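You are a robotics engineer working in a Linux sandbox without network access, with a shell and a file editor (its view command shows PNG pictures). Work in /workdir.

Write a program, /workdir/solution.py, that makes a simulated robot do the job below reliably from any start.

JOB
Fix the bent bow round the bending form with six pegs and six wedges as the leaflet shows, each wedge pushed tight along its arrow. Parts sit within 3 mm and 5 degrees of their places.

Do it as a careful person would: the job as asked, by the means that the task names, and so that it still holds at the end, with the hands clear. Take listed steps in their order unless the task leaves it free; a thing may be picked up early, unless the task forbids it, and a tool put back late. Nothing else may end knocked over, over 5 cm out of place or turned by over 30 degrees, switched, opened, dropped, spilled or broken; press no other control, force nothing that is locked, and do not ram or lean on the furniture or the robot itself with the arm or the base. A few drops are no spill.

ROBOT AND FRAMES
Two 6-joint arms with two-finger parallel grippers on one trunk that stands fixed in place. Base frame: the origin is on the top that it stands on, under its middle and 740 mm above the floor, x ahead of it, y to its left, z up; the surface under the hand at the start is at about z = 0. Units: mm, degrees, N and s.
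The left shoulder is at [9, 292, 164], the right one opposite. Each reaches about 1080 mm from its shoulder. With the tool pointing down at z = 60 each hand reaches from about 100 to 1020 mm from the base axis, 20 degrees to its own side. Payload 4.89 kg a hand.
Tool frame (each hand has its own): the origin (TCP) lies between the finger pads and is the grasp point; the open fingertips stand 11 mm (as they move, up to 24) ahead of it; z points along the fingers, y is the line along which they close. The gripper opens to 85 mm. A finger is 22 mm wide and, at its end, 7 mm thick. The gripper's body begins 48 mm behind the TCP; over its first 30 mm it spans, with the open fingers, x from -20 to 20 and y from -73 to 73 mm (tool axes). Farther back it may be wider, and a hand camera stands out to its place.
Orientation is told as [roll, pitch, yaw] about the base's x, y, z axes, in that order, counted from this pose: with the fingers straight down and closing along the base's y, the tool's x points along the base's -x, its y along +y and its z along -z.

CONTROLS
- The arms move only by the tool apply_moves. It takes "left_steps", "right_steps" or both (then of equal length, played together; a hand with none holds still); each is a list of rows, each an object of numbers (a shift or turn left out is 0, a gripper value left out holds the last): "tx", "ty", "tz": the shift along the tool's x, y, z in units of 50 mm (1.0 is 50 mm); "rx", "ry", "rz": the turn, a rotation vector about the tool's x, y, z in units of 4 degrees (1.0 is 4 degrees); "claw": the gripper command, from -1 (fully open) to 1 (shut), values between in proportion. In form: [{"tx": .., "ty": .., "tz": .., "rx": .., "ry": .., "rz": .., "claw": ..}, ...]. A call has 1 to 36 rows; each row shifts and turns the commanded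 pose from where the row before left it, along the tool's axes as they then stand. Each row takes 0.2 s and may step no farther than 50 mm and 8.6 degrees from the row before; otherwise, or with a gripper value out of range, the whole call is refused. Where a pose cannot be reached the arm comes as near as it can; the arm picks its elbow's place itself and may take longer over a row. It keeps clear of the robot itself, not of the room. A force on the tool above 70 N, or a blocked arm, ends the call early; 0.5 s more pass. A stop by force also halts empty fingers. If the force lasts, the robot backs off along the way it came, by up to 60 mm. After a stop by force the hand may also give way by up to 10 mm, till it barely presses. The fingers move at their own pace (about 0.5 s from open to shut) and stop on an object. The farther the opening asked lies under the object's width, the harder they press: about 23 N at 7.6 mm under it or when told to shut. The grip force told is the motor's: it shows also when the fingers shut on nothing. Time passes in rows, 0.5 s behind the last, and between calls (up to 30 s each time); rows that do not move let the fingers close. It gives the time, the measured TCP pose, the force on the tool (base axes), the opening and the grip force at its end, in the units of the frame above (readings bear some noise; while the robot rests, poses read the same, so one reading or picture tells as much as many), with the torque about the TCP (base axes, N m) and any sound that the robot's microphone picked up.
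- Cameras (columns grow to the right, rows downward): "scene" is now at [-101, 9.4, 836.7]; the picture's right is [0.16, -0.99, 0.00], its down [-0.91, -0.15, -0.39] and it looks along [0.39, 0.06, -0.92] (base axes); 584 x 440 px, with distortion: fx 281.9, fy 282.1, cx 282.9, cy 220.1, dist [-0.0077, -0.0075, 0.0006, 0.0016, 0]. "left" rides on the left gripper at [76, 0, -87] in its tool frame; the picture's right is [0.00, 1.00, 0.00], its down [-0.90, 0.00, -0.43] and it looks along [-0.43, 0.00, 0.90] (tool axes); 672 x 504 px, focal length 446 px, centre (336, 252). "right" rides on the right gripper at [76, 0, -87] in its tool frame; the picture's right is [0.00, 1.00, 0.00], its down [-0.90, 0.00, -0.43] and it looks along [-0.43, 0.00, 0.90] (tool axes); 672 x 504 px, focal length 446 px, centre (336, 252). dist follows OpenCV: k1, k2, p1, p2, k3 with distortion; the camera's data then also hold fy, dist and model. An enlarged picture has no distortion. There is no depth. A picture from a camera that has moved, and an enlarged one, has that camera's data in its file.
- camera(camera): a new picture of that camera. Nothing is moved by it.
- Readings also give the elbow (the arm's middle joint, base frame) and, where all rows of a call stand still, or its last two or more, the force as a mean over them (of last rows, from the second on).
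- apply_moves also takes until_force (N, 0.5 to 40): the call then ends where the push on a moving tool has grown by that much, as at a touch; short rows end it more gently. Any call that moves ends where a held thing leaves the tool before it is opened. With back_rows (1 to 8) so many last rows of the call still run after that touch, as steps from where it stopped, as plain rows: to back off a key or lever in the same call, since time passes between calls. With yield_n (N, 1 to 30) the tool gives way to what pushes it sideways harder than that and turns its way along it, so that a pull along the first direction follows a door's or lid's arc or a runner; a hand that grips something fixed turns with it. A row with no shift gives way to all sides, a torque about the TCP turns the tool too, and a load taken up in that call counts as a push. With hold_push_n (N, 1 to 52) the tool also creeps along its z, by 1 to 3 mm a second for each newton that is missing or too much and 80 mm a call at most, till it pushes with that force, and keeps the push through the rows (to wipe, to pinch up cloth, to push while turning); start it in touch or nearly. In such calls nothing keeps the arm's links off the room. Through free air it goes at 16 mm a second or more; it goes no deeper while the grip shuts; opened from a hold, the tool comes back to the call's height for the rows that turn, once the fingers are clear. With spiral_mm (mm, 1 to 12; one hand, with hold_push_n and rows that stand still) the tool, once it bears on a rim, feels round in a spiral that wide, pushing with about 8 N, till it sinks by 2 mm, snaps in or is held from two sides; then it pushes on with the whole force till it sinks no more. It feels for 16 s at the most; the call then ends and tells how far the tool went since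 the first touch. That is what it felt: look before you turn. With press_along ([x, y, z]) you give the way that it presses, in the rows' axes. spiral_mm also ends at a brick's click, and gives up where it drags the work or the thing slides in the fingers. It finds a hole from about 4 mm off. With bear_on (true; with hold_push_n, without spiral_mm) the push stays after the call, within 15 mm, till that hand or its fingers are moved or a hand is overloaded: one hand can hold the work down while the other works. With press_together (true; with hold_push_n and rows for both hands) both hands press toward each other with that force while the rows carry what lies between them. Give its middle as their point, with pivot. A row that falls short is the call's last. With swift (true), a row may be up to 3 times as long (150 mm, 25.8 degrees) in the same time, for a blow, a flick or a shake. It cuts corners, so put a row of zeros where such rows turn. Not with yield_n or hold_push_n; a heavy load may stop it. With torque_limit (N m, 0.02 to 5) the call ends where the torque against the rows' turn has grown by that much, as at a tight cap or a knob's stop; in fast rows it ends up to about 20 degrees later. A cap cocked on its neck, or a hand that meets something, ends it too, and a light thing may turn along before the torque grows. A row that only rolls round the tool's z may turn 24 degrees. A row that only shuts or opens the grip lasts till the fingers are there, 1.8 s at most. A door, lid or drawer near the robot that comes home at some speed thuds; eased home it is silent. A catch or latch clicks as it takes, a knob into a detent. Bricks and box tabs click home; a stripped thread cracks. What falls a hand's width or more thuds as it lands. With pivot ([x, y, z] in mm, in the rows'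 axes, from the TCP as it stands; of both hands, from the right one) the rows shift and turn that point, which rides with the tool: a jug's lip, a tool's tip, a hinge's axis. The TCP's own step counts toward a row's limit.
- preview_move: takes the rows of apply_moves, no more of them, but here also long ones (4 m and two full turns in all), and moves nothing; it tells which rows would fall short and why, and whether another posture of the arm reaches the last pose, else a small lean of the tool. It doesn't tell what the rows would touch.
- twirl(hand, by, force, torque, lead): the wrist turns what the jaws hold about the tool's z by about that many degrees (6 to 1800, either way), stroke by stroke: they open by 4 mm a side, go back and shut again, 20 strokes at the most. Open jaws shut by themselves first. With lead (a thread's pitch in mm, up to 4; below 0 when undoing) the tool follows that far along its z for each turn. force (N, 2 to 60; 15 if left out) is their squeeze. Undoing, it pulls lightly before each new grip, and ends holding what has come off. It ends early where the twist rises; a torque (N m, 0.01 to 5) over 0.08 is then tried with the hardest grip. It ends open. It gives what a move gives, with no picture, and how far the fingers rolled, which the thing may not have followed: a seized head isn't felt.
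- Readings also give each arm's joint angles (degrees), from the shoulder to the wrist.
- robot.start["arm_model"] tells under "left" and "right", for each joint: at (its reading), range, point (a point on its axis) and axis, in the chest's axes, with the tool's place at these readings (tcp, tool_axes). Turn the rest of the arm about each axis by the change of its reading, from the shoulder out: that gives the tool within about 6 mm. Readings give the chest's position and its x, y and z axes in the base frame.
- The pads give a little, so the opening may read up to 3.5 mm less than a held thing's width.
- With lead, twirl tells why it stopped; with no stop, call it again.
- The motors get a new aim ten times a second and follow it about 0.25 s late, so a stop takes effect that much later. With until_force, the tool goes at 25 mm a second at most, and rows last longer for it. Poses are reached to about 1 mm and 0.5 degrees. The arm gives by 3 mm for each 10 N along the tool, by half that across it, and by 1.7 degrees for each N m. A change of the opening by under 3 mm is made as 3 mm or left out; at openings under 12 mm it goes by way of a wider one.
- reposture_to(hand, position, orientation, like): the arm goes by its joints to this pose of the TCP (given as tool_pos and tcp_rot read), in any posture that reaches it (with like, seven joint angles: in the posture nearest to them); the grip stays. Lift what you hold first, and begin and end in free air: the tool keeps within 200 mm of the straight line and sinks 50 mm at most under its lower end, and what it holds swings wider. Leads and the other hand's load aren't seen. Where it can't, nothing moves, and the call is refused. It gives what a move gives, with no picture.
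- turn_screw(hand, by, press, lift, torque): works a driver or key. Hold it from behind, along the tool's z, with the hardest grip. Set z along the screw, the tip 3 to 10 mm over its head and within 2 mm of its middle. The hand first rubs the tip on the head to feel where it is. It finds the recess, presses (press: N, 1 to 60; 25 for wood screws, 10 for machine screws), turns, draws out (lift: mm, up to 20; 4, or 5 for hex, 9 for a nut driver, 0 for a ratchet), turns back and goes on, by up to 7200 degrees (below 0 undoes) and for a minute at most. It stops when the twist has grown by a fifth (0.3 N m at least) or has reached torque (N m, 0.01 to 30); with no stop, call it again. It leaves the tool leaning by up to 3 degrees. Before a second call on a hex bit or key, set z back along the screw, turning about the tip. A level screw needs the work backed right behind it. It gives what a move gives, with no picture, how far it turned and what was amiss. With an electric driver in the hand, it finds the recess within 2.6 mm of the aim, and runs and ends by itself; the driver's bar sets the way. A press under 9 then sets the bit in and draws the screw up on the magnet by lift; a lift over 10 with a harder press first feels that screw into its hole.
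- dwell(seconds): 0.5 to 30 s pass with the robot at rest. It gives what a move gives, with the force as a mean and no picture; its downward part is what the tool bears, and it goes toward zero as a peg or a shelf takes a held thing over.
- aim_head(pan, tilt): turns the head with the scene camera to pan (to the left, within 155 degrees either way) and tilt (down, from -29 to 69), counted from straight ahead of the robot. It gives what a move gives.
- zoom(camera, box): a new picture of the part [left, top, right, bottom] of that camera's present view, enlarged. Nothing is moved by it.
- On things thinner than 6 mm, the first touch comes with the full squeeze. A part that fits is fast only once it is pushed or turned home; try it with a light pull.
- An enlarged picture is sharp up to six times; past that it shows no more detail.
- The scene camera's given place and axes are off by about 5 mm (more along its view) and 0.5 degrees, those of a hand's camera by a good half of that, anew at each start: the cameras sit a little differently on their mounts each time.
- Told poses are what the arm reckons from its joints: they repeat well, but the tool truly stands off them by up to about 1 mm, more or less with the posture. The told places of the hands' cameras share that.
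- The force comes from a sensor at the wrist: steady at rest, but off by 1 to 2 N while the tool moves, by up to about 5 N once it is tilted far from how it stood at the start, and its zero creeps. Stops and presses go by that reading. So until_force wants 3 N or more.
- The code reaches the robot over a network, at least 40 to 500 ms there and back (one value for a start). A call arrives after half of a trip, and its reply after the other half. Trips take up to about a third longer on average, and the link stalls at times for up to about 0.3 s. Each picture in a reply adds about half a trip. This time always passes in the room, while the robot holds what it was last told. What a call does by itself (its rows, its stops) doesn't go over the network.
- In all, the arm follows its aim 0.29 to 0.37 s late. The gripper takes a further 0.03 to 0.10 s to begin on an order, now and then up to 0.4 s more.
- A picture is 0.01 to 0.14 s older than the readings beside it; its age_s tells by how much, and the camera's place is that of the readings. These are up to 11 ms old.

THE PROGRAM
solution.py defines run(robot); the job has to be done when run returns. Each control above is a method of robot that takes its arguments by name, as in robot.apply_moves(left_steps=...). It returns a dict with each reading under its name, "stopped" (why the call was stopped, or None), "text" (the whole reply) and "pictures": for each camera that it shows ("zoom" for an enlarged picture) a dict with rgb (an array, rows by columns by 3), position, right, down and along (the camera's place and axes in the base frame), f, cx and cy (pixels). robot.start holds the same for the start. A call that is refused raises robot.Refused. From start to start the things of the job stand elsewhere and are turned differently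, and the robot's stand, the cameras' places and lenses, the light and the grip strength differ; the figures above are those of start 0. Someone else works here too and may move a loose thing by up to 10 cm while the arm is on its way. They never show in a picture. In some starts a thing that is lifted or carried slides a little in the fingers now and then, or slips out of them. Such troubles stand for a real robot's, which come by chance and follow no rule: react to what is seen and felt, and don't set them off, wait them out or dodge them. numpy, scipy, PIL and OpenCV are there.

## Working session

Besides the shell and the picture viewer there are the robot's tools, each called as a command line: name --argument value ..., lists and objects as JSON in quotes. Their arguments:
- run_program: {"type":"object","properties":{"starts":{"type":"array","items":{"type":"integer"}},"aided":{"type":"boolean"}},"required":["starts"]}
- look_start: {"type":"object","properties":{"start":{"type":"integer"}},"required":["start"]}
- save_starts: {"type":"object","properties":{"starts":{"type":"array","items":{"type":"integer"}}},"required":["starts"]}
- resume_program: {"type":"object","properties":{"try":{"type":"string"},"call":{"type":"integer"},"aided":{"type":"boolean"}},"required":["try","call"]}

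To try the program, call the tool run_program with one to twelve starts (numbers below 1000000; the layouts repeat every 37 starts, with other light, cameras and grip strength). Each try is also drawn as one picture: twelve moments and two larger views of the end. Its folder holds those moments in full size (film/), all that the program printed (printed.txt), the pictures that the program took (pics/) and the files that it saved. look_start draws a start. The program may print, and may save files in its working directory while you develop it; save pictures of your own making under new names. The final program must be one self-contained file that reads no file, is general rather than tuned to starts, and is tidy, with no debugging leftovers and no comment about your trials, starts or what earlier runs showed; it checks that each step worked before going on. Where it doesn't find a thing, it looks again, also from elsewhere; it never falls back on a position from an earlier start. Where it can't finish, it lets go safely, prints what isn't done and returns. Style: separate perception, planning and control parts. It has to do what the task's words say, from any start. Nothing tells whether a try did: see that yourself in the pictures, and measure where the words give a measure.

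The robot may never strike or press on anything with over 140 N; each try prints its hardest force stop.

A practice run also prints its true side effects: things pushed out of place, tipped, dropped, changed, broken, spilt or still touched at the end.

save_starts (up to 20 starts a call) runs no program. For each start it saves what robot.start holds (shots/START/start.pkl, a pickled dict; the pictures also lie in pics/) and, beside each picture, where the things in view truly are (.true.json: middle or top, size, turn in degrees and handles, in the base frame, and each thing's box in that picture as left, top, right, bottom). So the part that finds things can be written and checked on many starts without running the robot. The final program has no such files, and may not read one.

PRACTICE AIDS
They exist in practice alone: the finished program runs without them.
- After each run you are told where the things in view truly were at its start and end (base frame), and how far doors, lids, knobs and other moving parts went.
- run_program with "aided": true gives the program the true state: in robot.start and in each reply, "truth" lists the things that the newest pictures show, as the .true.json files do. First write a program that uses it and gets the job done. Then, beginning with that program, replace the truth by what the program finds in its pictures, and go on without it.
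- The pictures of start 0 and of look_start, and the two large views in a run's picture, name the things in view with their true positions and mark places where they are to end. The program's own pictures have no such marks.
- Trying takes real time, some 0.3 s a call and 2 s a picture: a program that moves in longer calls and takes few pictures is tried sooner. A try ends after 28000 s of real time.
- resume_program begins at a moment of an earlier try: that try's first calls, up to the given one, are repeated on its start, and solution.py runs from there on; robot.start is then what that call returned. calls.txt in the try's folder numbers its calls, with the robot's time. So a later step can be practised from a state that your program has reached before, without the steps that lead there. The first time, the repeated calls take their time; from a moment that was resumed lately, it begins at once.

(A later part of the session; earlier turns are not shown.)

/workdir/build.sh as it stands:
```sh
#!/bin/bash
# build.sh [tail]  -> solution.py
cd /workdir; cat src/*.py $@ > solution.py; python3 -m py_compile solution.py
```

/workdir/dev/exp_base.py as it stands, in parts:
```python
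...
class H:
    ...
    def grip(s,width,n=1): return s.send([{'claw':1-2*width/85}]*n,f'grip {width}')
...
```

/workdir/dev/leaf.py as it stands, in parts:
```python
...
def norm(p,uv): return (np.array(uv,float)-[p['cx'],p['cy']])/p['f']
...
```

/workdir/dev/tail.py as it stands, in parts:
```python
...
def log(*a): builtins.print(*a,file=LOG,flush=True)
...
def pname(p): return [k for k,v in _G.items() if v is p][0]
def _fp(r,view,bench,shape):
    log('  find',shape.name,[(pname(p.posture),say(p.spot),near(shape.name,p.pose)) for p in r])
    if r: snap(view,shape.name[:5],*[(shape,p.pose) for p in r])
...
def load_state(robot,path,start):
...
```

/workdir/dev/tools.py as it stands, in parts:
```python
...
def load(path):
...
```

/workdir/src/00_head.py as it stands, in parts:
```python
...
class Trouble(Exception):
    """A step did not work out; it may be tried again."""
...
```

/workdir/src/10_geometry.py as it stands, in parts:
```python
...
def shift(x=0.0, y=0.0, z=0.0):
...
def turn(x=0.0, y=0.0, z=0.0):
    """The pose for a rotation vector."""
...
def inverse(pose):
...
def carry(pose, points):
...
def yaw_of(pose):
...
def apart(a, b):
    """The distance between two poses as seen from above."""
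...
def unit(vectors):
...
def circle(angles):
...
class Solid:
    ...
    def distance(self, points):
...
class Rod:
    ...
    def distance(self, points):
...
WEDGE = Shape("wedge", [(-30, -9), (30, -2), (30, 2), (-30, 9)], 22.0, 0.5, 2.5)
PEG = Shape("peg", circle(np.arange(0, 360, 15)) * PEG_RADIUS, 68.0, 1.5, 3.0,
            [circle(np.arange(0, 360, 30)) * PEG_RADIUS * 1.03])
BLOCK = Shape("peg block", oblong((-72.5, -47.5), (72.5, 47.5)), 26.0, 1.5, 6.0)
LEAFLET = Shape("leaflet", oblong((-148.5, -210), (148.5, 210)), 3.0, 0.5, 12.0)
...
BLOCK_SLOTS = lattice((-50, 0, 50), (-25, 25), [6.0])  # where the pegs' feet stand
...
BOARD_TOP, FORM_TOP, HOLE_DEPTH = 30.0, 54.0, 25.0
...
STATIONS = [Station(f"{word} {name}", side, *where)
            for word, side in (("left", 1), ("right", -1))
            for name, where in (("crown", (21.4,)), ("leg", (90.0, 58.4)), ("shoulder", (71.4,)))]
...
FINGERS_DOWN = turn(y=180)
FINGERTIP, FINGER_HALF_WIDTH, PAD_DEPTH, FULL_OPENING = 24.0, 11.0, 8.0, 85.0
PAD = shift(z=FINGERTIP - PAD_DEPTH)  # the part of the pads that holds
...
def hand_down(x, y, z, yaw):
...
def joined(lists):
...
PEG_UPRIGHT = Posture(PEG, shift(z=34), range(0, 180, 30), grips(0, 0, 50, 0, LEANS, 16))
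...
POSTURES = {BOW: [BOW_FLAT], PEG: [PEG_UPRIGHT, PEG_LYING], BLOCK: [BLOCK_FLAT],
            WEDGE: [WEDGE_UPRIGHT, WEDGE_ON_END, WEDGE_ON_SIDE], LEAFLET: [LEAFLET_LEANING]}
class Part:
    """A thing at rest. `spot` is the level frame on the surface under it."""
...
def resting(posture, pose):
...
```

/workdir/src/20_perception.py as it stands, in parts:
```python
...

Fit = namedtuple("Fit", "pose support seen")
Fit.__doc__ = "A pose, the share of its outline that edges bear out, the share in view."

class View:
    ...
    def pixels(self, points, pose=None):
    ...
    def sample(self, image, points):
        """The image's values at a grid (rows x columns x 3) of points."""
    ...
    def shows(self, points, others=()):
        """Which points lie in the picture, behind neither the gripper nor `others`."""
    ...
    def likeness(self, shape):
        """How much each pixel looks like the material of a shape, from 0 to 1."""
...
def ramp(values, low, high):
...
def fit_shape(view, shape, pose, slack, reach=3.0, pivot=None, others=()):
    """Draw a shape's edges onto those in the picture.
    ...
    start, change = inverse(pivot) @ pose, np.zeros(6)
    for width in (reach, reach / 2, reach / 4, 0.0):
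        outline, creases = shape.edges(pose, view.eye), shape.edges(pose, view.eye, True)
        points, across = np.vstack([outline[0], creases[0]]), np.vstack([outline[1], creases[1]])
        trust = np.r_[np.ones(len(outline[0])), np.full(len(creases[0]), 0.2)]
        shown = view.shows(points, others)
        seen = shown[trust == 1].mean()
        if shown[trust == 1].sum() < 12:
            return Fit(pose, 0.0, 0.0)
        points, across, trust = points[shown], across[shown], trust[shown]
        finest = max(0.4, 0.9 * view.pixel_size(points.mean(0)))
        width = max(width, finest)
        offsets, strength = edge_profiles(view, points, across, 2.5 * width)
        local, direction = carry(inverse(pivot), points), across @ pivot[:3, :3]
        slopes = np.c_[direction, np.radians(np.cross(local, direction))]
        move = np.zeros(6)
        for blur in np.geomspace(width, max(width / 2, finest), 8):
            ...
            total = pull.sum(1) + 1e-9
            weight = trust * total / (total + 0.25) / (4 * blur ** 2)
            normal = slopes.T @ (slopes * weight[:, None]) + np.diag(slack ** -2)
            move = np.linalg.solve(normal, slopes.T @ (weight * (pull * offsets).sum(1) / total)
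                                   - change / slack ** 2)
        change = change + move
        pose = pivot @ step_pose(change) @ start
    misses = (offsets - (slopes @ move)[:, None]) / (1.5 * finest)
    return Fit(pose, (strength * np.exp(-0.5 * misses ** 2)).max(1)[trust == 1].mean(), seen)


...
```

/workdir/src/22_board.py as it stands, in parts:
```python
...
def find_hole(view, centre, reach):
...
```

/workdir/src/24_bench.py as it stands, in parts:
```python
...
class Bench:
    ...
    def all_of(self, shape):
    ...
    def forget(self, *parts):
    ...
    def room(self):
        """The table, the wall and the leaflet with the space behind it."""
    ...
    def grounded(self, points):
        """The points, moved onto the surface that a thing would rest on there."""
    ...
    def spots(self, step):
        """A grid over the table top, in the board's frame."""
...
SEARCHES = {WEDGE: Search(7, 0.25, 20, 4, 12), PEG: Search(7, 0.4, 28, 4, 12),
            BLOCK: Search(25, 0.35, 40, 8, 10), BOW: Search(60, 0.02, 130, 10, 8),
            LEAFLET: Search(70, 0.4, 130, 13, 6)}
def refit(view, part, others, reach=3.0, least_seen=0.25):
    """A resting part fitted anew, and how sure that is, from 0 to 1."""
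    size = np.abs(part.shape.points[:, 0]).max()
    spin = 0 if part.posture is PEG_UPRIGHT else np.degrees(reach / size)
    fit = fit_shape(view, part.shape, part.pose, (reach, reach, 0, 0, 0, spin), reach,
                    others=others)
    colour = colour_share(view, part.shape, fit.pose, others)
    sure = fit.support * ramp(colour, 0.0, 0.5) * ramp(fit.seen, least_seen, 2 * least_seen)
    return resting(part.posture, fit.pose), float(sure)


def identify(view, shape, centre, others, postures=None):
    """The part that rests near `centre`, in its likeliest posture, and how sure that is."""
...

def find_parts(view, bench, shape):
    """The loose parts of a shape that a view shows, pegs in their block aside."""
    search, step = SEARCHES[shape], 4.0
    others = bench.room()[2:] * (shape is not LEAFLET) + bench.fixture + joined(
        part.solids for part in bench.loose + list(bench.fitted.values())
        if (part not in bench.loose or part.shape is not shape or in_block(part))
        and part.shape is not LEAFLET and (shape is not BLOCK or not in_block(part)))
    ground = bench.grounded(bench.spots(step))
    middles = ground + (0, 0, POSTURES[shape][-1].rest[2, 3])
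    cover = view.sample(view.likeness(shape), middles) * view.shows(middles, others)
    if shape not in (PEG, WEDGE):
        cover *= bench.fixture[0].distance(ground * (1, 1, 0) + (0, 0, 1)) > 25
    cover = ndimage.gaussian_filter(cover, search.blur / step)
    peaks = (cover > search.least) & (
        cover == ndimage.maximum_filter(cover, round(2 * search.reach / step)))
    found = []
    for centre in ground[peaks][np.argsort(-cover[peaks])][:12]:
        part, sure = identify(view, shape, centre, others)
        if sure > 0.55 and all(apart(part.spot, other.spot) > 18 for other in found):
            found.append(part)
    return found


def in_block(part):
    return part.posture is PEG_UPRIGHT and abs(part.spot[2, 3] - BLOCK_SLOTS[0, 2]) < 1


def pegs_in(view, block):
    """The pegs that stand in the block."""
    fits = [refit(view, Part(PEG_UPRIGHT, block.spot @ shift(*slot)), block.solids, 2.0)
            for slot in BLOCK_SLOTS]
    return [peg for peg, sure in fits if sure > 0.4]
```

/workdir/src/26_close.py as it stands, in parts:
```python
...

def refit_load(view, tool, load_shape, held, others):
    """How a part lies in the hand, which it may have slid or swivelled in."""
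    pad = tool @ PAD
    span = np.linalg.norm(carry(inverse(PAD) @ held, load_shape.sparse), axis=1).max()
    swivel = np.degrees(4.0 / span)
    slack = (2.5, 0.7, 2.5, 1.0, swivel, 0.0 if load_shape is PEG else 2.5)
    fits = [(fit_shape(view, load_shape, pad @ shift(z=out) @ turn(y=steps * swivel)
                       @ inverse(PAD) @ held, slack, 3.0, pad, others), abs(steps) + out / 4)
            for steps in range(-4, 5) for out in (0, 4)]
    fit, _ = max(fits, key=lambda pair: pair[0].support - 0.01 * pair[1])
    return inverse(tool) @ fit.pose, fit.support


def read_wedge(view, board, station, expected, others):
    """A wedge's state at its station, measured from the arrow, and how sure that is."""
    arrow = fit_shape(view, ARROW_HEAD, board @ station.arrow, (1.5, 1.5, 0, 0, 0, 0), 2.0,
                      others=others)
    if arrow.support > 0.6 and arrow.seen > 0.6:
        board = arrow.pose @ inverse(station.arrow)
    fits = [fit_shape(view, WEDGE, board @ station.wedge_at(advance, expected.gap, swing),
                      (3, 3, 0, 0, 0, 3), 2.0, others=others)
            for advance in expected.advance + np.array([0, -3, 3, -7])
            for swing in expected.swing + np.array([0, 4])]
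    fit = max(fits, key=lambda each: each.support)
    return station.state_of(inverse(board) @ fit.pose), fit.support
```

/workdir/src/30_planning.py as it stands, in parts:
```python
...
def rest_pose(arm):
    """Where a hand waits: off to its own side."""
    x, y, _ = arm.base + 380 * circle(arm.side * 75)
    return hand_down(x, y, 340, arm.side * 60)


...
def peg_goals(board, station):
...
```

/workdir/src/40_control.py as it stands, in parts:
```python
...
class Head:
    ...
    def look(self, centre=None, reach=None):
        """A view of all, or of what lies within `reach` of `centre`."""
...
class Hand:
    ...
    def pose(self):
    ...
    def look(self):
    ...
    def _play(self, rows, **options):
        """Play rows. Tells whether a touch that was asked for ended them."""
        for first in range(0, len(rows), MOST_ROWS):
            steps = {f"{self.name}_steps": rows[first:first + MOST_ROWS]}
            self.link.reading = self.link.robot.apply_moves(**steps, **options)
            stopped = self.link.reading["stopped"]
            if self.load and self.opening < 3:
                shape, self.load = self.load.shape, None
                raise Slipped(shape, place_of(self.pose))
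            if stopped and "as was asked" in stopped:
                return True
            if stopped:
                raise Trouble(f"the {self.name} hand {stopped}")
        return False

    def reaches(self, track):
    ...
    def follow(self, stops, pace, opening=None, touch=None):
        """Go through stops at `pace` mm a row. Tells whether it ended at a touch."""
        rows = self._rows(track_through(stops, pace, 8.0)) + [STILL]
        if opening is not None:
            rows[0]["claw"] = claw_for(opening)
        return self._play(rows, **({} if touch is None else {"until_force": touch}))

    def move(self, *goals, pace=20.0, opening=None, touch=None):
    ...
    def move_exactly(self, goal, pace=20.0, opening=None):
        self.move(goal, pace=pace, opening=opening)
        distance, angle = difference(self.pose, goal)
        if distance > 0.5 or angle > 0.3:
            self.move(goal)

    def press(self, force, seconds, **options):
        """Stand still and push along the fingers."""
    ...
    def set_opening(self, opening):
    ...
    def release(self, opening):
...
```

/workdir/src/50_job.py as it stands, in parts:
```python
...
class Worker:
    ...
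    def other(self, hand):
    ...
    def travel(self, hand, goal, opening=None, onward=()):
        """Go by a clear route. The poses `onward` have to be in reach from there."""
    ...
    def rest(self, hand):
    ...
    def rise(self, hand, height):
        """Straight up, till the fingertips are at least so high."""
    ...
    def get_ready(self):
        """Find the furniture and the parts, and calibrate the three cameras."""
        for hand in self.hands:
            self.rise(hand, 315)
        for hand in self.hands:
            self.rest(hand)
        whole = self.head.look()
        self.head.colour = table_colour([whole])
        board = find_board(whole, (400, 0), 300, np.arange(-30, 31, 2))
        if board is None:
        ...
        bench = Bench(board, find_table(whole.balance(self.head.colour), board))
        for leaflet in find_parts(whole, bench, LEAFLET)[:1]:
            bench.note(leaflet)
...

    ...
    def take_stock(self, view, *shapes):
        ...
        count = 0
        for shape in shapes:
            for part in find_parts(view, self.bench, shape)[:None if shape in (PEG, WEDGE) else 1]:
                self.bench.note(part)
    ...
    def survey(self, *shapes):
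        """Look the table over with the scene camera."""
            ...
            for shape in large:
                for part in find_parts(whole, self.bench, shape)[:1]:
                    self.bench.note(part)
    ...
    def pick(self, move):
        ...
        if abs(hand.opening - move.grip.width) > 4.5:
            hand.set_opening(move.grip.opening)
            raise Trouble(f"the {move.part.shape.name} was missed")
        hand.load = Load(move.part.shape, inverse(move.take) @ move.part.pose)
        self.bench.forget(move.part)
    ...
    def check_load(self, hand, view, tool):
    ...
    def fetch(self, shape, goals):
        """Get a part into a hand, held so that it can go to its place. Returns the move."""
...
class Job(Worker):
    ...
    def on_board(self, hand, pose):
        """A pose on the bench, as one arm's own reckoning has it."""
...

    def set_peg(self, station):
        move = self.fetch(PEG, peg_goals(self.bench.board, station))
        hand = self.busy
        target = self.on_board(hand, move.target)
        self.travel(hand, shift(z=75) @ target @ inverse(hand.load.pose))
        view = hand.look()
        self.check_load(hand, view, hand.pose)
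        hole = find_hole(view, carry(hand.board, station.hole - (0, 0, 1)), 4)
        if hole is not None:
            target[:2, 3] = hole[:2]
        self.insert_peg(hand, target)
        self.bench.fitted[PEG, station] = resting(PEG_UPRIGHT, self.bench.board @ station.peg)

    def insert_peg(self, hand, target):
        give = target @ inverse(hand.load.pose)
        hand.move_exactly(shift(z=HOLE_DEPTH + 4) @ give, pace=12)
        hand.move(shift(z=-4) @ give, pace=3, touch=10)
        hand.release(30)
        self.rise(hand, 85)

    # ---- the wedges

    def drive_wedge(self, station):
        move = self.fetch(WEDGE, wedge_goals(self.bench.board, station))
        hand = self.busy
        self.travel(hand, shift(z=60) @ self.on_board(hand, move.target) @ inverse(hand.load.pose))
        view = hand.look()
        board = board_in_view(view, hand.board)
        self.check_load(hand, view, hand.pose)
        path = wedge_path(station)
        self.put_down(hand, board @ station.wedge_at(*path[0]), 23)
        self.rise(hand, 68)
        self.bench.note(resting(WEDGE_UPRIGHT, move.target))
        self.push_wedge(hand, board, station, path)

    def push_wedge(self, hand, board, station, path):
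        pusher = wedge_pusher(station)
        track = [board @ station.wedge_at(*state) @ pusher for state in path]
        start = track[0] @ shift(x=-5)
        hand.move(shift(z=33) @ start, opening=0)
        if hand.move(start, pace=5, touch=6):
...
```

View /tmp/m.png

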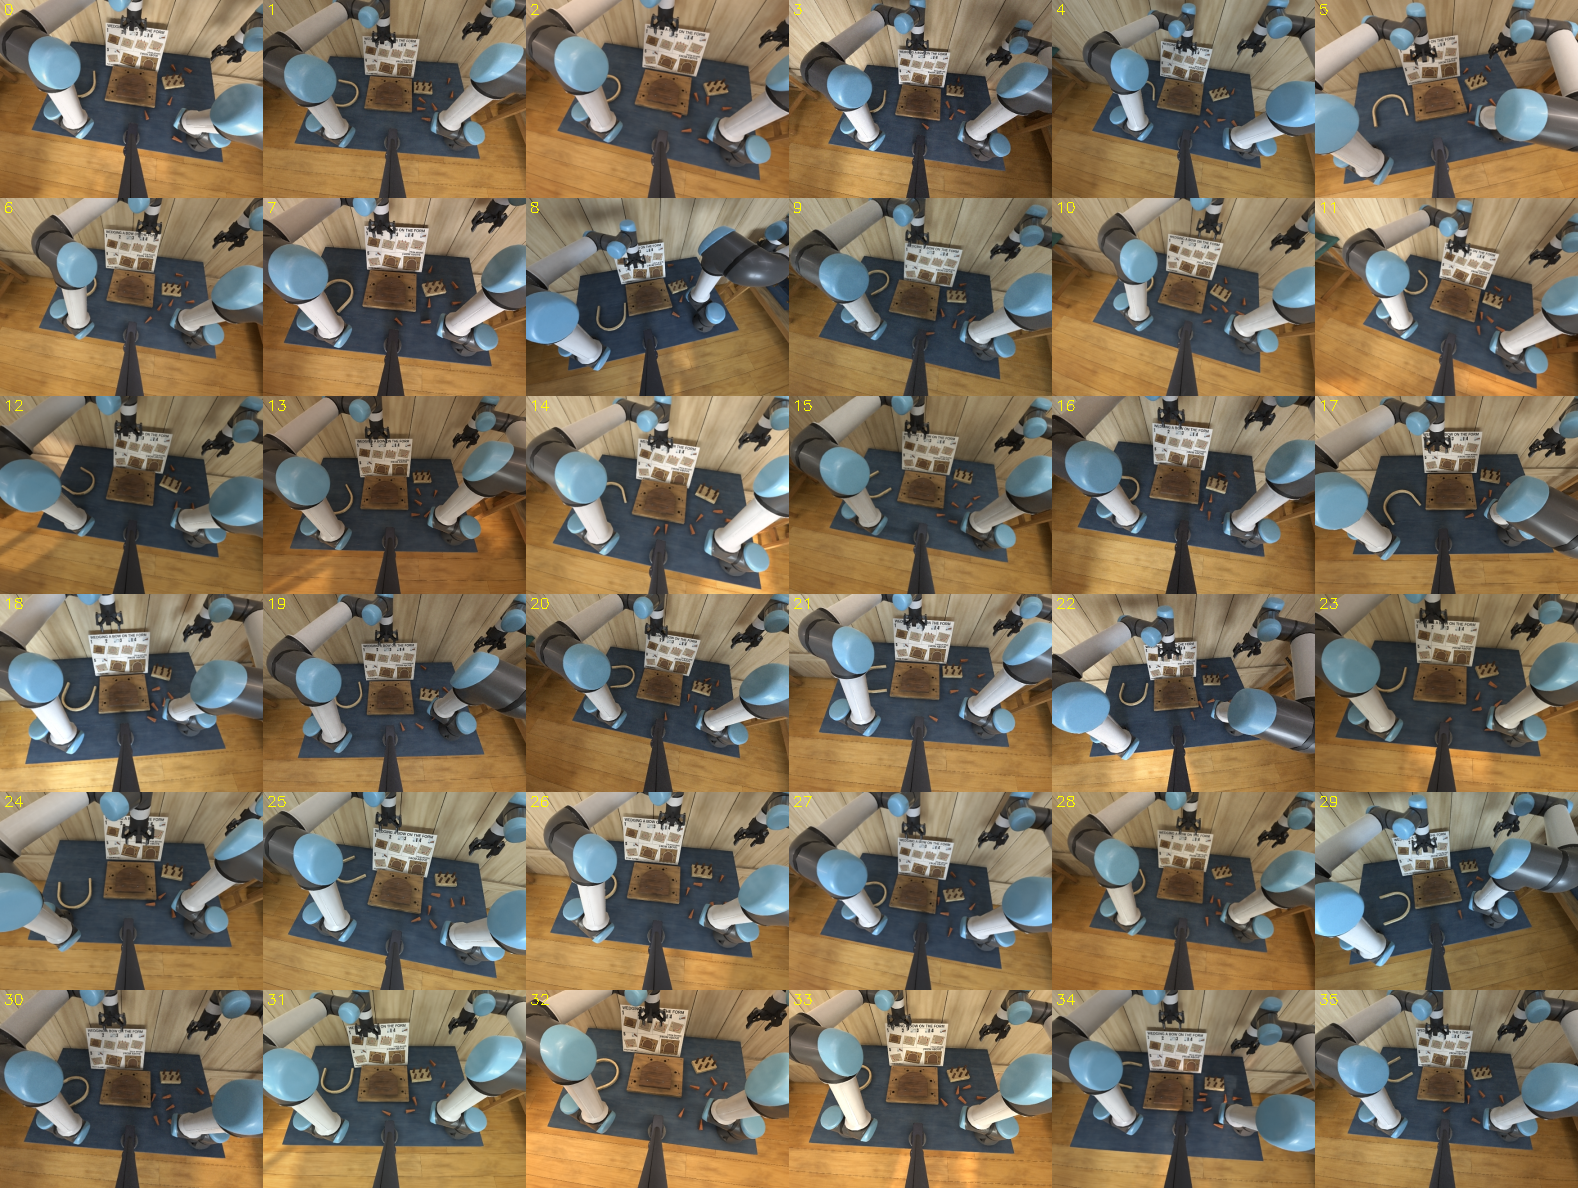

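```bash
cd /workdir && python3 - <<'E'
import re
def sub(f,a,b,n=1):
    s=open(f).read(); assert s.count(a)>=1,(f,a); open(f,'w').write(s.replace(a,b) if n==0 else s.replace(a,b,n))
f='src/20_perception.py'
sub(f,'''Fit = namedtuple("Fit", "pose support seen")
Fit.__doc__ = "A pose, the share of its outline that edges bear out, the share in view."''',
'''Fit = namedtuple("Fit", "pose support weakest seen")
Fit.__doc__ = """A pose; the share of its outline that edges bear out, in all and on its
weakest side; and the share of the outline that is in view."""''')
sub(f,"return Fit(pose, 0.0, 0.0)","return Fit(pose, 0.0, 0.0, 0.0)")
sub(f,'''    return Fit(pose, (strength * np.exp(-0.5 * misses ** 2)).max(1)[trust == 1].mean(), seen)
''','''    borne = (strength * np.exp(-0.5 * misses ** 2)).max(1)[trust == 1]
    facing = unit(view.pixels(points + across) - view.pixels(points))[trust == 1]
    sides = circle(np.arange(0, 360, 45))[:, :2] @ facing.T > 0.7
    weakest = min((borne[side].mean() for side in sides if side.sum() >= 4), default=0.0)
    return Fit(pose, borne.mean(), weakest, seen)
''')
f='src/24_bench.py'
sub(f,'''    sure = fit.support * ramp(colour, 0.0, 0.5) * ramp(fit.seen, least_seen, 2 * least_seen)
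''','''    sure = (fit.support * ramp(colour, 0.0, 0.5) * ramp(fit.seen, least_seen, 2 * least_seen)
            * ramp(fit.weakest, -0.4, 0.4))
''')
s=open(f).read()
a=s.index('def find_parts'); b=s.index('def in_block')
s=s[:a]+'''def find_parts(view, bench, shape, least_sure=0.6):
    """The loose parts of a shape that a view shows, pegs in their block aside."""
    search, step, small = SEARCHES[shape], 4.0, shape in (PEG, WEDGE)
    backdrop = bench.room()[2:] * (shape is not LEAFLET)
    others = backdrop + bench.fixture + joined(
        part.solids for part in bench.loose + list(bench.fitted.values())
        if (part not in bench.loose or part.shape is not shape or in_block(part))
        and part.shape is not LEAFLET and (shape is not BLOCK or not in_block(part)))
    ground = bench.grounded(bench.spots(step)) if small else bench.spots(step)
    middles = ground + (0, 0, POSTURES[shape][-1].rest[2, 3])
    cover = view.sample(view.likeness(shape), middles) * view.shows(middles, others)
    for solid in backdrop + bench.fixture[:1] * (not small):
        cover *= solid.distance(middles) > 25
    cover = ndimage.gaussian_filter(cover, search.blur / step)
    peaks = (cover > search.least) & (
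        cover == ndimage.maximum_filter(cover, round(2 * search.reach / step)))
    sightings = [identify(view, shape, centre, others)
                 for centre in ground[peaks][np.argsort(-cover[peaks])][:12]]
    found = []
    for part, sure in sorted(sightings, key=lambda pair: -pair[1]):
        if sure > least_sure and all(apart(part.spot, other.spot) > 18 for other in found):
            found.append(part)
    return found if small else found[:1]


'''+s[b:]
a=s.index('def pegs_in')
s=s[:a]+'''def pegs_in(view, block):
    """The pegs that stand in the block, or may do so out of sight."""
    pegs = [Part(PEG_UPRIGHT, block.spot @ shift(*slot)) for slot in BLOCK_SLOTS]
    return [peg for peg in pegs if view.shows(carry(peg.pose, PEG.sparse)).mean() < 0.7
            or refit(view, peg, block.solids, 2.0)[1] > 0.4]


'''
open(f,'w').write(s)
sub('src/30_planning.py','circle(arm.side * 75)','circle(arm.side * 100)')
sub('src/30_planning.py','340, arm.side * 60)','340, arm.side * 80)')
f='src/50_job.py'
sub(f,"for leaflet in find_parts(whole, bench, LEAFLET)[:1]:","for leaflet in find_parts(whole, bench, LEAFLET):")
sub(f,"for part in find_parts(view, self.bench, shape)[:None if shape in (PEG, WEDGE) else 1]:","for part in find_parts(view, self.bench, shape):")
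sub(f,"for part in find_parts(whole, self.bench, shape)[:1]:","for part in find_parts(whole, self.bench, shape, least_sure=0.45):")
sub(f,'''            hand.set_opening(move.grip.opening)
            raise''','''            hand.set_opening(move.grip.opening)
            self.bench.forget(move.part)
            raise''')
E
sed -i 's/def _fp(r,view,bench,shape):/def _fp(r,view,bench,shape,**k):/' dev/tail.py
cat > dev/x_peg.py <<'E'

def main(robot):
    job,name=load_state(robot,'/workdir/runs/014_start0/state_104.pkl',0)
    job.bench.forget(*job.bench.all_of(BLOCK),*job.bench.all_of(PEG))
    for h in job.hands: job.rest(h)
    job.survey(BLOCK)
    for station,cases in ((STATIONS[0],[(0,0,0,0),(1,0,0,0),(0,1.2,0,0),(0,0,0,1.5),(0,0,1.5,0),(-1.5,1,-1,-2)]),(STATIONS[1],[(1,0,0,0),(0,1.2,0,0),(0,0,0,1.5),(0,0,1.5,0),(-1.5,1,-1,-2),(3,1,0,0)]),(STATIONS[2],[(1,0,0,0),(0,1.2,0,0),(0,0,0,1.5),(0,0,1.5,0),(-1.5,1,-1,-2),(3,1,0,0)])):
        move=job.fetch(PEG,peg_goals(job.bench.board,station)); hand=job.busy
        target=job.on_board(hand,move.target)
        job.travel(hand,shift(z=75)@target@inverse(hand.load.pose))
        view=hand.look(); prior=hand.load
        job.check_load(hand,view,hand.pose); hand.load=prior
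        hole=find_hole(view,carry(hand.board,station.hole-(0,0,1)),4); log('hole',hole-target[:3,3]); target[:2,3]=hole[:2]
        for dx,dy,rx,ry in cases:
            log('CASE',station.name,dx,dy,rx,ry)
            foot=target@shift(z=-34+25)
            give=foot@shift(dx,dy)@turn(rx,ry)@inverse(foot)@target@inverse(hand.load.pose)
            hand.move_exactly(shift(z=HOLE_DEPTH+4)@give,pace=12)
            if station is STATIONS[0]:
                hand.move(shift(z=-4)@give,pace=3,touch=10)
                if hand.pose[2,3]>give[2,3]+2:
                    hand.press(15,2.0); 
                if hand.pose[2,3]>give[2,3]+2:
                    hand.press(15,2.0,spiral_mm=2.5); log(job.link.reading['text'][:300])
            elif station is STATIONS[1]:
                hand.press(15,3.0,spiral_mm=4); log(job.link.reading['text'][:300])
            else:
                rows=[{'rz':v} for v in (1,1,-1,-1,-1,-1,1,1)*3]
                hand._play(rows,hold_push_n=12)
            log('  => left',hand.pose[2,3]-give[2,3])
            hand.move(shift(z=75-25)@hand.pose,pace=8)
            job.check_load(hand,hand.look(),hand.pose); hand.load=prior
        give=target@inverse(hand.load.pose)
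        hand.move_exactly(shift(z=HOLE_DEPTH+4)@give,pace=12); hand.press(15,3.0,spiral_mm=4); hand.release(30); job.rise(hand,85)
        job.bench.fitted[PEG, station] = resting(PEG_UPRIGHT, job.bench.board @ station.peg)
E
./build.sh dev/tail.py dev/x_peg.py; sed -n '100,108p' runs/014_start0/calls.txt | cut -c1-150
```

```text
100 156.9 s apply_moves
101 159.8 s apply_moves
102 163.3 s apply_moves
103 165.3 s apply_moves
104 165.3 s camera
105 168.5 s preview_move
106 175.5 s apply_moves
107 175.5 s preview_move
108 178.1 s apply_moves
```

resume_program --try "014_start0" --call 104 --aided true

```text
start 0: the program ran to its end; ended at 263 s after 49 calls; force stops 0; side effects: bf peg is still touched; picture: runs/015_start0/film.png
truly, at the start (base frame, mm): bent oak bow middle [321.0, 430.0, 10.0], turned 107.0 degrees; walnut peg middle [414.0, -212.0, 40.0], turned -72.0 degrees; cherry wedge middle [35.0, -287.0, 11.0], turned -110.0 degrees; walnut peg middle [429.0, -260.0, 40.0], turned -72.0 degrees; cherry wedge middle [294.0, -237.0, 11.0], turned -19.0 degrees; walnut peg middle [444.0, -307.0, 40.0], turned -72.0 degrees; cherry wedge middle [582.0, -257.0, 11.0], turned -153.0 degrees; walnut peg middle [462.0, -197.0, 40.0], turned -72.0 degrees; cherry wedge middle [583.0, -368.0, 11.0], turned 63.0 degrees; walnut peg middle [477.0, -245.0, 40.0], turned -72.0 degrees; cherry wedge middle [164.0, -78.0, 11.0], turned 24.0 degrees; walnut peg middle [492.0, -292.0, 40.0], turned -72.0 degrees; leaflet middle [622.0, 72.0, 133.0], turned -91.0 degrees; peg block middle [453.0, -252.0, 13.0], turned -72.0 degrees
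truly, at the end (base frame, mm): bent oak bow middle [361.0, 45.0, 40.0], turned -90.0 degrees; walnut peg middle [476.0, 93.0, 39.0], turned -61.0 degrees; cherry wedge middle [35.0, -287.0, 11.0], turned -110.0 degrees; walnut peg middle [429.0, -260.0, 40.0], turned -72.0 degrees; cherry wedge middle [294.0, -237.0, 11.0], turned -19.0 degrees; walnut peg middle [444.0, -307.0, 40.0], turned -72.0 degrees; cherry wedge middle [582.0, -257.0, 11.0], turned -153.0 degrees; walnut peg middle [462.0, -197.0, 40.0], turned -72.0 degrees; cherry wedge middle [583.0, -368.0, 11.0], turned 63.0 degrees; walnut peg middle [477.0, -245.0, 40.0], turned -72.0 degrees; cherry wedge middle [164.0, -78.0, 11.0], turned 24.0 degrees; walnut peg middle [492.0, -292.0, 40.0], turned -72.0 degrees; cherry wedge middle [202.0, -363.0, 11.0], turned -80.0 degrees; leaflet middle [622.0, 72.0, 133.0], turned -91.0 degrees; peg block middle [453.0, -252.0, 13.0], turned -72.0 degrees
Traceback (most recent call last):
  File "solution.py", line 1751, in run
    try: main(Spy(robot))
         ~~~~^^^^^^^^^^^^
  File "solution.py", line 1776, in main
    hand.press(15,2.0,spiral_mm=2.5); log(job.link.reading['text'][:300])
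    ~~~~~~~~~~^^^^^^^^^^^^^^^^^^^^^^
  File "solution.py", line 1267, in press
    self._play([STILL] * round(seconds / 0.2), hold_push_n=force, **options)
    ~~~~~~~~~~^^^^^^^^^^^^^^^^^^^^^^^^^^^^^^^^^^^^^^^^^^^^^^^^^^^^^^^^^^^^^^
  File "solution.py", line 1239, in _play
    raise Trouble(f"the {self.name} hand {stopped}")
<run_path>.Trouble: the right hand stopped in row 10 (right hand): it sank and bears again, or is held from two sides; the commanded pose is now the measured one
```

```bash
cd /workdir && grep -v identify runs/015_start0/log.txt | cut -c1-260 | sed -n '1,200p' | sed 's/follow<move<//; s/STOP stopped in row/STOP/; s/(right hand): the force on the tool changed by as much as was asked.*//'
```

```text
 106 t174.7 l follow<travel<rest rows 32 [-6.3, 792.9, 342.5] [0.0, 0.1, 80.0] F [0.4, 0.4, 0.2] T [-0.05, 0.06, 0.01] w 0.0 
 108 t184.1 r follow<travel<rest rows 27 [-6.3, -793.4, 339.0] [0.2, 0.0, -80.3] F [0.1, 0.5, 0.2] T [-0.05, 0.02, 0.0] w 0.0 
 109 zoom survey<main<run {'camera': 'scene', 'box': [0, 0, 583, 439]}
  find peg block [('BLOCK_FLAT', '(452.8,-250.8,0.0) yaw 107.4 tilt 0.0', [])]
 110 zoom survey<main<run {'camera': 'scene', 'box': [298, 110, 471, 264]}
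  find peg block [('BLOCK_FLAT', '(451.6,-251.7,-0.0) yaw 107.4 tilt 0.0', [])]
   refit peg (490.6,-292.3,6.0) yaw 107.4 tilt 0.0 0.86 [([492.0, -292.0, 40.0], -72.0, 0)]
   refit peg (442.6,-307.0,6.0) yaw 107.4 tilt 0.0 0.89 [([444.0, -307.0, 40.0], -72.0, 0)]
   refit peg (475.8,-244.7,6.0) yaw 107.4 tilt 0.0 0.87 [([477.0, -245.0, 40.0], -72.0, 0)]
   refit peg (427.7,-259.2,6.0) yaw 107.4 tilt 0.0 0.96 [([429.0, -260.0, 40.0], -72.0, 0)]
   refit peg (460.8,-196.7,6.0) yaw 107.4 tilt 0.0 0.83 [([462.0, -197.0, 40.0], -72.0, 0)]
   refit peg (412.9,-211.5,6.0) yaw 107.4 tilt 0.0 0.94 [([414.0, -212.0, 40.0], -72.0, 0)]
 112 t193.5 r follow<travel<approach rows 28 [409.6, -210.3, 164.9] [0.1, 0.1, 47.4] F [-0.1, 0.6, 0.1] T [-0.08, -0.02, -0.01] w 30.0 
  MOVE PEG_UPRIGHT (412.9,-211.4,6.0) yaw 107.4 tilt 0.0 take (412.9,-211.4,80.0) yaw 47.4 tilt 0.0 target (474.8,93.7,39.0) yaw 119.8 tilt 0.0 final True
 113 camera confirm<fetch<main {'camera': 'right'}
   refit peg (413.9,-210.8,6.0) yaw 107.4 tilt 0.0 0.77 [([414.0, -212.0, 40.0], -72.0, 0)]
 114 t195.2 r pick rows 4 [414.5, -210.1, 110.0] [0.1, 0.1, 47.4] F [-0.2, 0.3, 0.0] T [-0.03, -0.03, 0.01] w 30.0 
 115 t197.5 r pick rows 8 [414.3, -210.7, 79.7] [0.1, 0.1, 47.4] F [-0.4, 0.4, 0.0] T [-0.05, -0.07, 0.01] w 30.0 
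 116 t198.8 r set_opening<pick<fetch rows 2 [414.3, -210.8, 79.7] [0.1, 0.1, 47.4] F [-0.4, 0.1, 0.1] T [-0.03, -0.06, 0.01] w 15.9 
 117 t201.4 r pick rows 9 [414.0, -210.8, 164.6] [0.1, 0.1, 47.4] F [-0.1, 0.3, -0.4] T [-0.03, -0.01, -0.02] w 15.9 
 119 t204.6 r follow<travel<main rows 12 [473.8, 95.5, 153.9] [0.1, -0.1, 60.2] F [-0.1, 0.0, -0.2] T [0.0, -0.03, -0.02] w 15.9 
 120 camera main<run<<module> {'camera': 'right'}
  load peg moved [-0.43  0.69  0.2 ] [-0.07  0.49  0.  ] 0.75 (473.3,96.2,113.7) yaw 120.2 tilt 0.4 [([474.0, 94.0, 114.0], -60.0, 0)]
hole [ -0.02  -0.07 -10.  ]
CASE left crown 0 0 0 0
 121 t206.8 r move_exactly rows 5 [475.1, 94.7, 107.9] [-0.2, -0.3, 60.2] F [0.1, -0.3, 0.2] T [0.04, 0.01, 0.0] w 15.9 
 122 t207.9 r move_exactly rows 2 [474.8, 96.0, 107.9] [-0.2, 0.4, 60.2] F [-0.5, 0.1, 0.2] T [-0.01, -0.08, 0.0] w 15.9 
 123 t211.0 r main rows 12 [474.8, 94.9, 78.4] [-0.1, -0.1, 60.2] F [2.2, -0.3, 7.9] T [-0.04, -0.05, 0.0] w 15.9 
  => left -0.6000000000000227
 124 t213.3 r main rows 8 [473.4, 94.4, 124.8] [0.2, 0.0, 60.2] F [-0.5, 0.1, -0.8] T [-0.02, -0.06, -0.01] w 15.9 
 125 camera main<run<<module> {'camera': 'right'}
  load peg moved [-1.8   0.4   2.13] [ 0.42 -0.24 -0.  ] 0.8 (474.0,96.2,82.7) yaw 120.2 tilt 0.3 [([474.0, 93.0, 85.0], -60.0, 2)]
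CASE left crown 1 0 0 0
 126 t215.1 r move_exactly rows 3 [474.6, 95.6, 108.4] [-0.2, -0.2, 60.2] F [-0.2, 0.5, 0.0] T [-0.06, -0.02, 0.01] w 15.9 
 127 t216.2 r move_exactly rows 2 [474.5, 96.5, 107.0] [0.2, 0.1, 60.2] F [0.0, 0.2, -0.1] T [-0.01, 0.0, 0.01] w 15.9 
 128 t217.8 r main rows 12 [474.8, 95.5, 101.3] [0.0, 0.2, 60.2] F [0.4, -0.6, 0.9] T [-0.13, -0.09, 0.01] w 15.9 STOP 6 
 129 t220.6 r press<main<run rows 10 [475.0, 95.9, 80.6] [-0.2, 0.1, 60.2] F [3.0, -2.9, 3.9] T [-0.14, -0.15, 0.01] w 15.9 
  => left 1.599999999999966
 130 t222.9 r main rows 8 [473.8, 95.8, 128.3] [0.3, -0.1, 60.2] F [0.0, 0.0, -0.5] T [0.02, -0.01, -0.02] w 15.9 
 131 camera main<run<<module> {'camera': 'right'}
  load peg moved [-0.76  0.6  -0.11] [ 0.35  0.82 -0.  ] 0.8 (473.5,96.5,88.4) yaw 120.2 tilt 0.7 [([474.0, 95.0, 89.0], -60.0, 1)]
CASE left crown 0 1.2 0 0
 132 t224.7 r move_exactly rows 3 [473.7, 95.0, 107.8] [-0.4, 0.0, 60.2] F [0.1, 0.5, 0.0] T [-0.07, 0.01, 0.0] w 15.9 
 133 t225.8 r move_exactly rows 2 [473.9, 94.9, 107.8] [0.3, -0.1, 60.2] F [0.0, 0.3, -0.1] T [-0.03, 0.01, 0.02] w 15.9 
 134 t229.0 r main rows 12 [474.3, 94.5, 78.5] [-0.2, 0.1, 60.2] F [2.6, 0.8, 6.1] T [-0.07, -0.11, 0.01] w 15.9 
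  => left -0.5000000000000284
 135 t231.3 r main rows 8 [473.0, 94.0, 125.3] [0.0, 0.3, 60.2] F [0.0, 0.4, -0.3] T [-0.05, 0.0, -0.02] w 15.9 
 136 camera main<run<<module> {'camera': 'right'}
  load peg moved [-0.7   0.74  0.76] [ 0.26 -1.09  0.  ] 0.76 (472.9,95.1,84.5) yaw 120.2 tilt 0.8 [([474.0, 93.0, 86.0], -61.0, 2)]
CASE left crown 0 0 0 1.5
 137 t233.1 r move_exactly rows 3 [474.1, 96.5, 107.5] [-1.4, 0.6, 60.2] F [-0.1, 0.2, 0.0] T [-0.03, -0.01, 0.0] w 15.9 
 138 t234.2 r move_exactly rows 2 [474.3, 96.5, 108.5] [-1.4, 0.6, 60.2] F [-0.1, -0.1, 0.2] T [0.01, -0.01, 0.0] w 15.9 
 139 t236.1 r main rows 13 [474.2, 96.3, 100.6] [-1.4, 0.6, 60.2] F [0.0, 0.3, -0.2] T [0.02, 0.01, -0.02] w 15.9 STOP 6 
 140 t238.8 r press<main<run rows 10 [474.8, 96.3, 78.3] [-1.3, 0.6, 60.2] F [-2.2, -2.2, 14.3] T [-0.05, 0.1, 0.0] w 15.9 
  => left -0.6832089238023258
 141 t241.1 r main rows 8 [474.2, 95.6, 122.3] [-1.4, 0.6, 60.2] F [-0.3, 0.2, -0.8] T [-0.02, -0.04, -0.02] w 15.9 
 142 camera main<run<<module> {'camera': 'right'}
  load peg moved [-0.77  1.04  0.06] [-0.49  0.33  0.  ] 0.84 (474.1,95.9,82.2) yaw 120.2 tilt 1.3 [([475.0, 94.0, 83.0], -60.0, 1)]
CASE left crown 0 0 1.5 0
 143 t242.9 r move_exactly rows 3 [476.0, 95.7, 108.0] [0.8, 1.7, 59.7] F [-0.1, 0.4, 0.3] T [-0.06, 0.0, -0.01] w 15.9 
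 144 t244.0 r move_exactly rows 2 [475.7, 95.7, 107.8] [0.8, 0.9, 60.3] F [-0.1, 0.6, -0.2] T [-0.08, -0.02, 0.01] w 15.9 
 145 t245.8 r main rows 12 [476.5, 96.0, 100.6] [0.6, 1.2, 60.3] F [0.1, 0.6, -0.6] T [-0.05, -0.07, -0.01] w 15.9 STOP 6 
 146 t248.5 r press<main<run rows 10 [475.9, 95.6, 78.4] [0.6, 1.3, 60.3] F [0.5, -1.7, 13.5] T [-0.22, -0.05, 0.02] w 15.9 
  => left -0.5832089238023173
 147 t250.8 r main rows 8 [474.3, 95.4, 121.9] [0.8, 1.4, 60.3] F [-0.1, -0.2, -0.5] T [0.03, 0.0, -0.02] w 15.9 
 148 camera main<run<<module> {'camera': 'right'}
  load peg moved [-2.08  0.28  2.03] [ 0.42 -0.61 -0.  ] 0.78 (474.3,96.9,79.8) yaw 120.3 tilt 0.9 [([475.0, 94.0, 82.0], -61.0, 1)]
CASE left crown -1.5 1 -1 -2
 149 t252.4 r move_exactly rows 3 [474.7, 91.9, 108.3] [1.2, -1.9, 60.3] F [-0.1, 0.4, -0.2] T [-0.05, -0.02, 0.02] w 15.9 
 150 t253.5 r move_exactly rows 2 [474.9, 90.9, 107.4] [1.2, -1.8, 60.3] F [-0.2, 0.4, 0.0] T [-0.06, -0.03, 0.01] w 15.9 
 151 t255.3 r main rows 12 [474.5, 91.0, 100.1] [1.1, -1.8, 60.3] F [0.0, -0.4, -0.3] T [0.05, -0.01, 0.0] w 15.9 STOP 6 
 152 t258.0 r press<main<run rows 10 [475.1, 92.7, 85.3] [1.0, -2.1, 60.3] F [0.5, 2.3, 8.4] T [0.01, -0.07, 0.01] w 15.9 
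 153 t262.9 r press<main<run rows 10 [475.6, 93.5, 78.4] [0.9, -1.5, 60.2] F [-0.1, 1.1, 1.3] T [-0.02, -0.04, 0.0] w 15.9 STOP 10 (right hand): it sank and bears again, or is held from two sides; the commanded pose is now the measured one the r
##### Traceback (most recent call last):
  File "solution.py", line 1751, in run
    try: main(Spy(robot))
         ~~~~^^^^^^^^^^^^
  File "solution.py", line 1776, in main
    hand.press(15,2.0,spiral_mm=2.5); log(job.link.reading['text'][:300])
    ~~~~~~~~~~^^^^^^^^^^^^^^^^^^^^^^
  File "solution.py", line 1267, in press
    self._play([STILL] * round(seconds / 0.2), hold_push_n=force, **options)
    ~~~~~~~~~~^^^^^^^^^^^^^^^^^^^^^^^^^^^^^^^^^^^^^^^^^^^^^^^^^^^^^^^^^^^^^^
  File "solution.py", line 1239, in _play
    raise Trouble(f"the {self.name} hand {stopped}")
<run_path>.Trouble: the right hand stopped in row 10 (right hand): it sank and bears again, or is held from two sides; the commanded pose is now the measured one
 | call 153 real 126
```

```bash
cd /workdir
python3 - <<'E'
def sub(f,a,b,n=1):
    s=open(f).read(); assert s.count(a)>=1,(f,a); open(f,'w').write(s.replace(a,b) if n==0 else s.replace(a,b,n))
f='src/40_control.py'
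sub(f,'''"""Play rows. Tells whether a touch that was asked for ended them."""''','''"""Play rows. Returns why they were stopped, if they were."""''')
sub(f,'''            stopped = self.link.reading["stopped"]
            if self.load''','''            if self.load''')
sub(f,'''            if stopped and "as was asked" in stopped:
                return True
            if stopped:
                raise Trouble(f"the {self.name} hand {stopped}")
        return False
''','''            if self.link.reading["stopped"]:
                return self.link.reading["stopped"]
        return None
''')
sub(f,'''        return self._play(rows, **({} if touch is None else {"until_force": touch}))
''','''        stopped = self._play(rows, **({} if touch is None else {"until_force": touch}))
        if stopped and "as was asked" not in stopped:
            raise Trouble(f"the {self.name} hand {stopped}")
        return bool(stopped)
''')
sub(f,'''        if distance > 0.5 or angle > 0.3:''','''        if distance > 1.0 or angle > 0.6:''')
f='src/26_close.py'
s=open(f).read(); a=s.index('def refit_load'); b=s.index('def read_wedge')
s=s[:a]+'''def refit_load(view, tool, shape, held, others):
    """How a part lies in the hand, which it may have slid or swivelled in."""
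    pad, in_pad = tool @ PAD, inverse(PAD) @ held
    step = np.degrees(4.0 / np.linalg.norm(carry(in_pad, shape.sparse), axis=1).max())
    spin = 0.0 if shape is PEG else 2.5
    still = fit_shape(view, shape, tool @ held, (0.4, 0.4, 0.3, 0.2, 0.2, spin), 2.0, pad, others)
    slid = max((fit_shape(view, shape, pad @ shift(z=out) @ turn(y=swivel) @ in_pad,
                          (2.5, 0.7, 2.5, 1.0, step, spin), 3.0, pad, others)
                for swivel in step * np.arange(-(12 // step), 12 // step + 1) for out in (0, 4)),
               key=lambda fit: fit.support)
    fit = slid if slid.support > still.support + 0.1 else still
    return inverse(tool) @ fit.pose, fit.support


'''+s[b:]
open(f,'w').write(s)
f='src/50_job.py'
s=open(f).read(); a=s.index('    def set_peg'); b=s.index('    # ---- the wedges')
s=s[:a]+'''    def set_peg(self, station):
        move = self.fetch(PEG, peg_goals(self.bench.board, station))
        hand = self.busy
        target = self.on_board(hand, move.target)
        if not any(self.insert_peg(hand, station, target.copy()) for _ in range(3)):
            raise Trouble("the peg does not go into its hole")
        hand.release(26)
        self.bench.fitted[PEG, station] = resting(PEG_UPRIGHT, self.bench.board @ station.peg)
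        self.press_peg(hand, station)

    def insert_peg(self, hand, station, target):
        """Tells whether the peg in the hand has gone well into its hole."""
        self.travel(hand, shift(z=75) @ target @ inverse(hand.load.pose))
        view = hand.look()
        self.check_load(hand, view, hand.pose)
        hole = find_hole(view, carry(hand.board, station.hole - (0, 0, 1)), 4)
        if hole is not None:
            target[:2, 3] = hole[:2]
        give = target @ inverse(hand.load.pose)
        hand.move_exactly(shift(z=HOLE_DEPTH + 4) @ give, pace=12)
        hand.move(give, pace=3, touch=8)
        for options in ({}, {"spiral_mm": 4}):
            if hand.pose[2, 3] > give[2, 3] + 3:
                hand.press(15, 2.0, **options)
        if hand.pose[2, 3] < give[2, 3] + 8:
            return True
        hand.move(shift(z=50) @ hand.pose, pace=8)
        return False

    def press_peg(self, hand, station):
        """Push on a peg's head, and feel whether it stands at full depth."""
        head = carry(hand.board @ station.peg, (0, 0, PEG.height / 2 + FINGERTIP))
        home = hand_down(*head, yaw_of(hand.pose @ FINGERS_DOWN))
        self.rise(hand, 90)
        hand.move(shift(z=17) @ home, opening=0)
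        hand.move(shift(z=-6) @ home, pace=3, touch=10)
        proud = hand.pose[2, 3] - home[2, 3]
        self.rise(hand, 100)
        if abs(proud) > 2.5:
            raise Trouble("the peg does not stand at full depth")

'''+s[b:]
open(f,'w').write(s)
E
./build.sh dev/tail.py
```

```text
(no output)
```

run_program --starts '[25]' --aided true

```text
start 25: the program ran to its end; ended at 855 s after 468 calls; force stops 0; side effects: none; picture: runs/016_start25/film.png
truly, at the start (base frame, mm): bent oak bow middle [469.0, 449.0, 10.0], turned 41.0 degrees; walnut peg middle [490.0, -246.0, 40.0], turned -82.0 degrees; cherry wedge middle [386.0, -223.0, 11.0], turned 88.0 degrees; walnut peg middle [497.0, -296.0, 40.0], turned -82.0 degrees; cherry wedge middle [374.0, -409.0, 11.0], turned -2.0 degrees; walnut peg middle [505.0, -345.0, 40.0], turned -82.0 degrees; cherry wedge middle [181.0, -105.0, 11.0], turned 120.0 degrees; walnut peg middle [540.0, -239.0, 40.0], turned -82.0 degrees; cherry wedge middle [262.0, -185.0, 11.0], turned 175.0 degrees; walnut peg middle [547.0, -288.0, 40.0], turned -82.0 degrees; cherry wedge middle [347.0, -334.0, 11.0], turned 10.0 degrees; walnut peg middle [554.0, -338.0, 40.0], turned -82.0 degrees; cherry wedge middle [175.0, -212.0, 11.0], turned 41.0 degrees; leaflet middle [619.0, 55.0, 133.0], turned -89.0 degrees; peg block middle [522.0, -292.0, 13.0], turned -82.0 degrees
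truly, at the end (base frame, mm): bent oak bow middle [361.0, 45.0, 40.0], turned -90.0 degrees; walnut peg middle [476.0, 94.0, 39.0], turned -90.0 degrees; cherry wedge middle [296.0, 165.0, 41.0], turned -173.0 degrees; walnut peg middle [394.0, 171.0, 39.0], turned -91.0 degrees; cherry wedge middle [392.0, 158.0, 41.0], turned 167.0 degrees; walnut peg middle [476.0, -4.0, 39.0], turned -90.0 degrees; cherry wedge middle [464.0, 2.0, 41.0], turned -117.0 degrees; walnut peg middle [294.0, 178.0, 39.0], turned -104.0 degrees; cherry wedge middle [391.0, -68.0, 41.0], turned -169.0 degrees; walnut peg middle [294.0, -88.0, 39.0], turned -83.0 degrees; cherry wedge middle [464.0, 88.0, 41.0], turned 114.0 degrees; walnut peg middle [394.0, -81.0, 39.0], turned -89.0 degrees; cherry wedge middle [295.0, -75.0, 41.0], turned 173.0 degrees
done: find the parts
lay the bow: the bow was missed
done: lay the bow
done: set the left crown peg
done: set the left leg peg
done: set the left shoulder peg
done: set the right crown peg
done: set the right leg peg
done: set the right shoulder peg
drive the left crown wedge: the wedge slipped out of the fingers
done: drive the left crown wedge
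done: drive the left leg wedge
done: drive the left shoulder wedge
done: drive the right crown wedge
done: drive the right leg wedge
drive the right shoulder wedge: the wedge slipped out of the fingers
done: drive the right shoulder wedge
```

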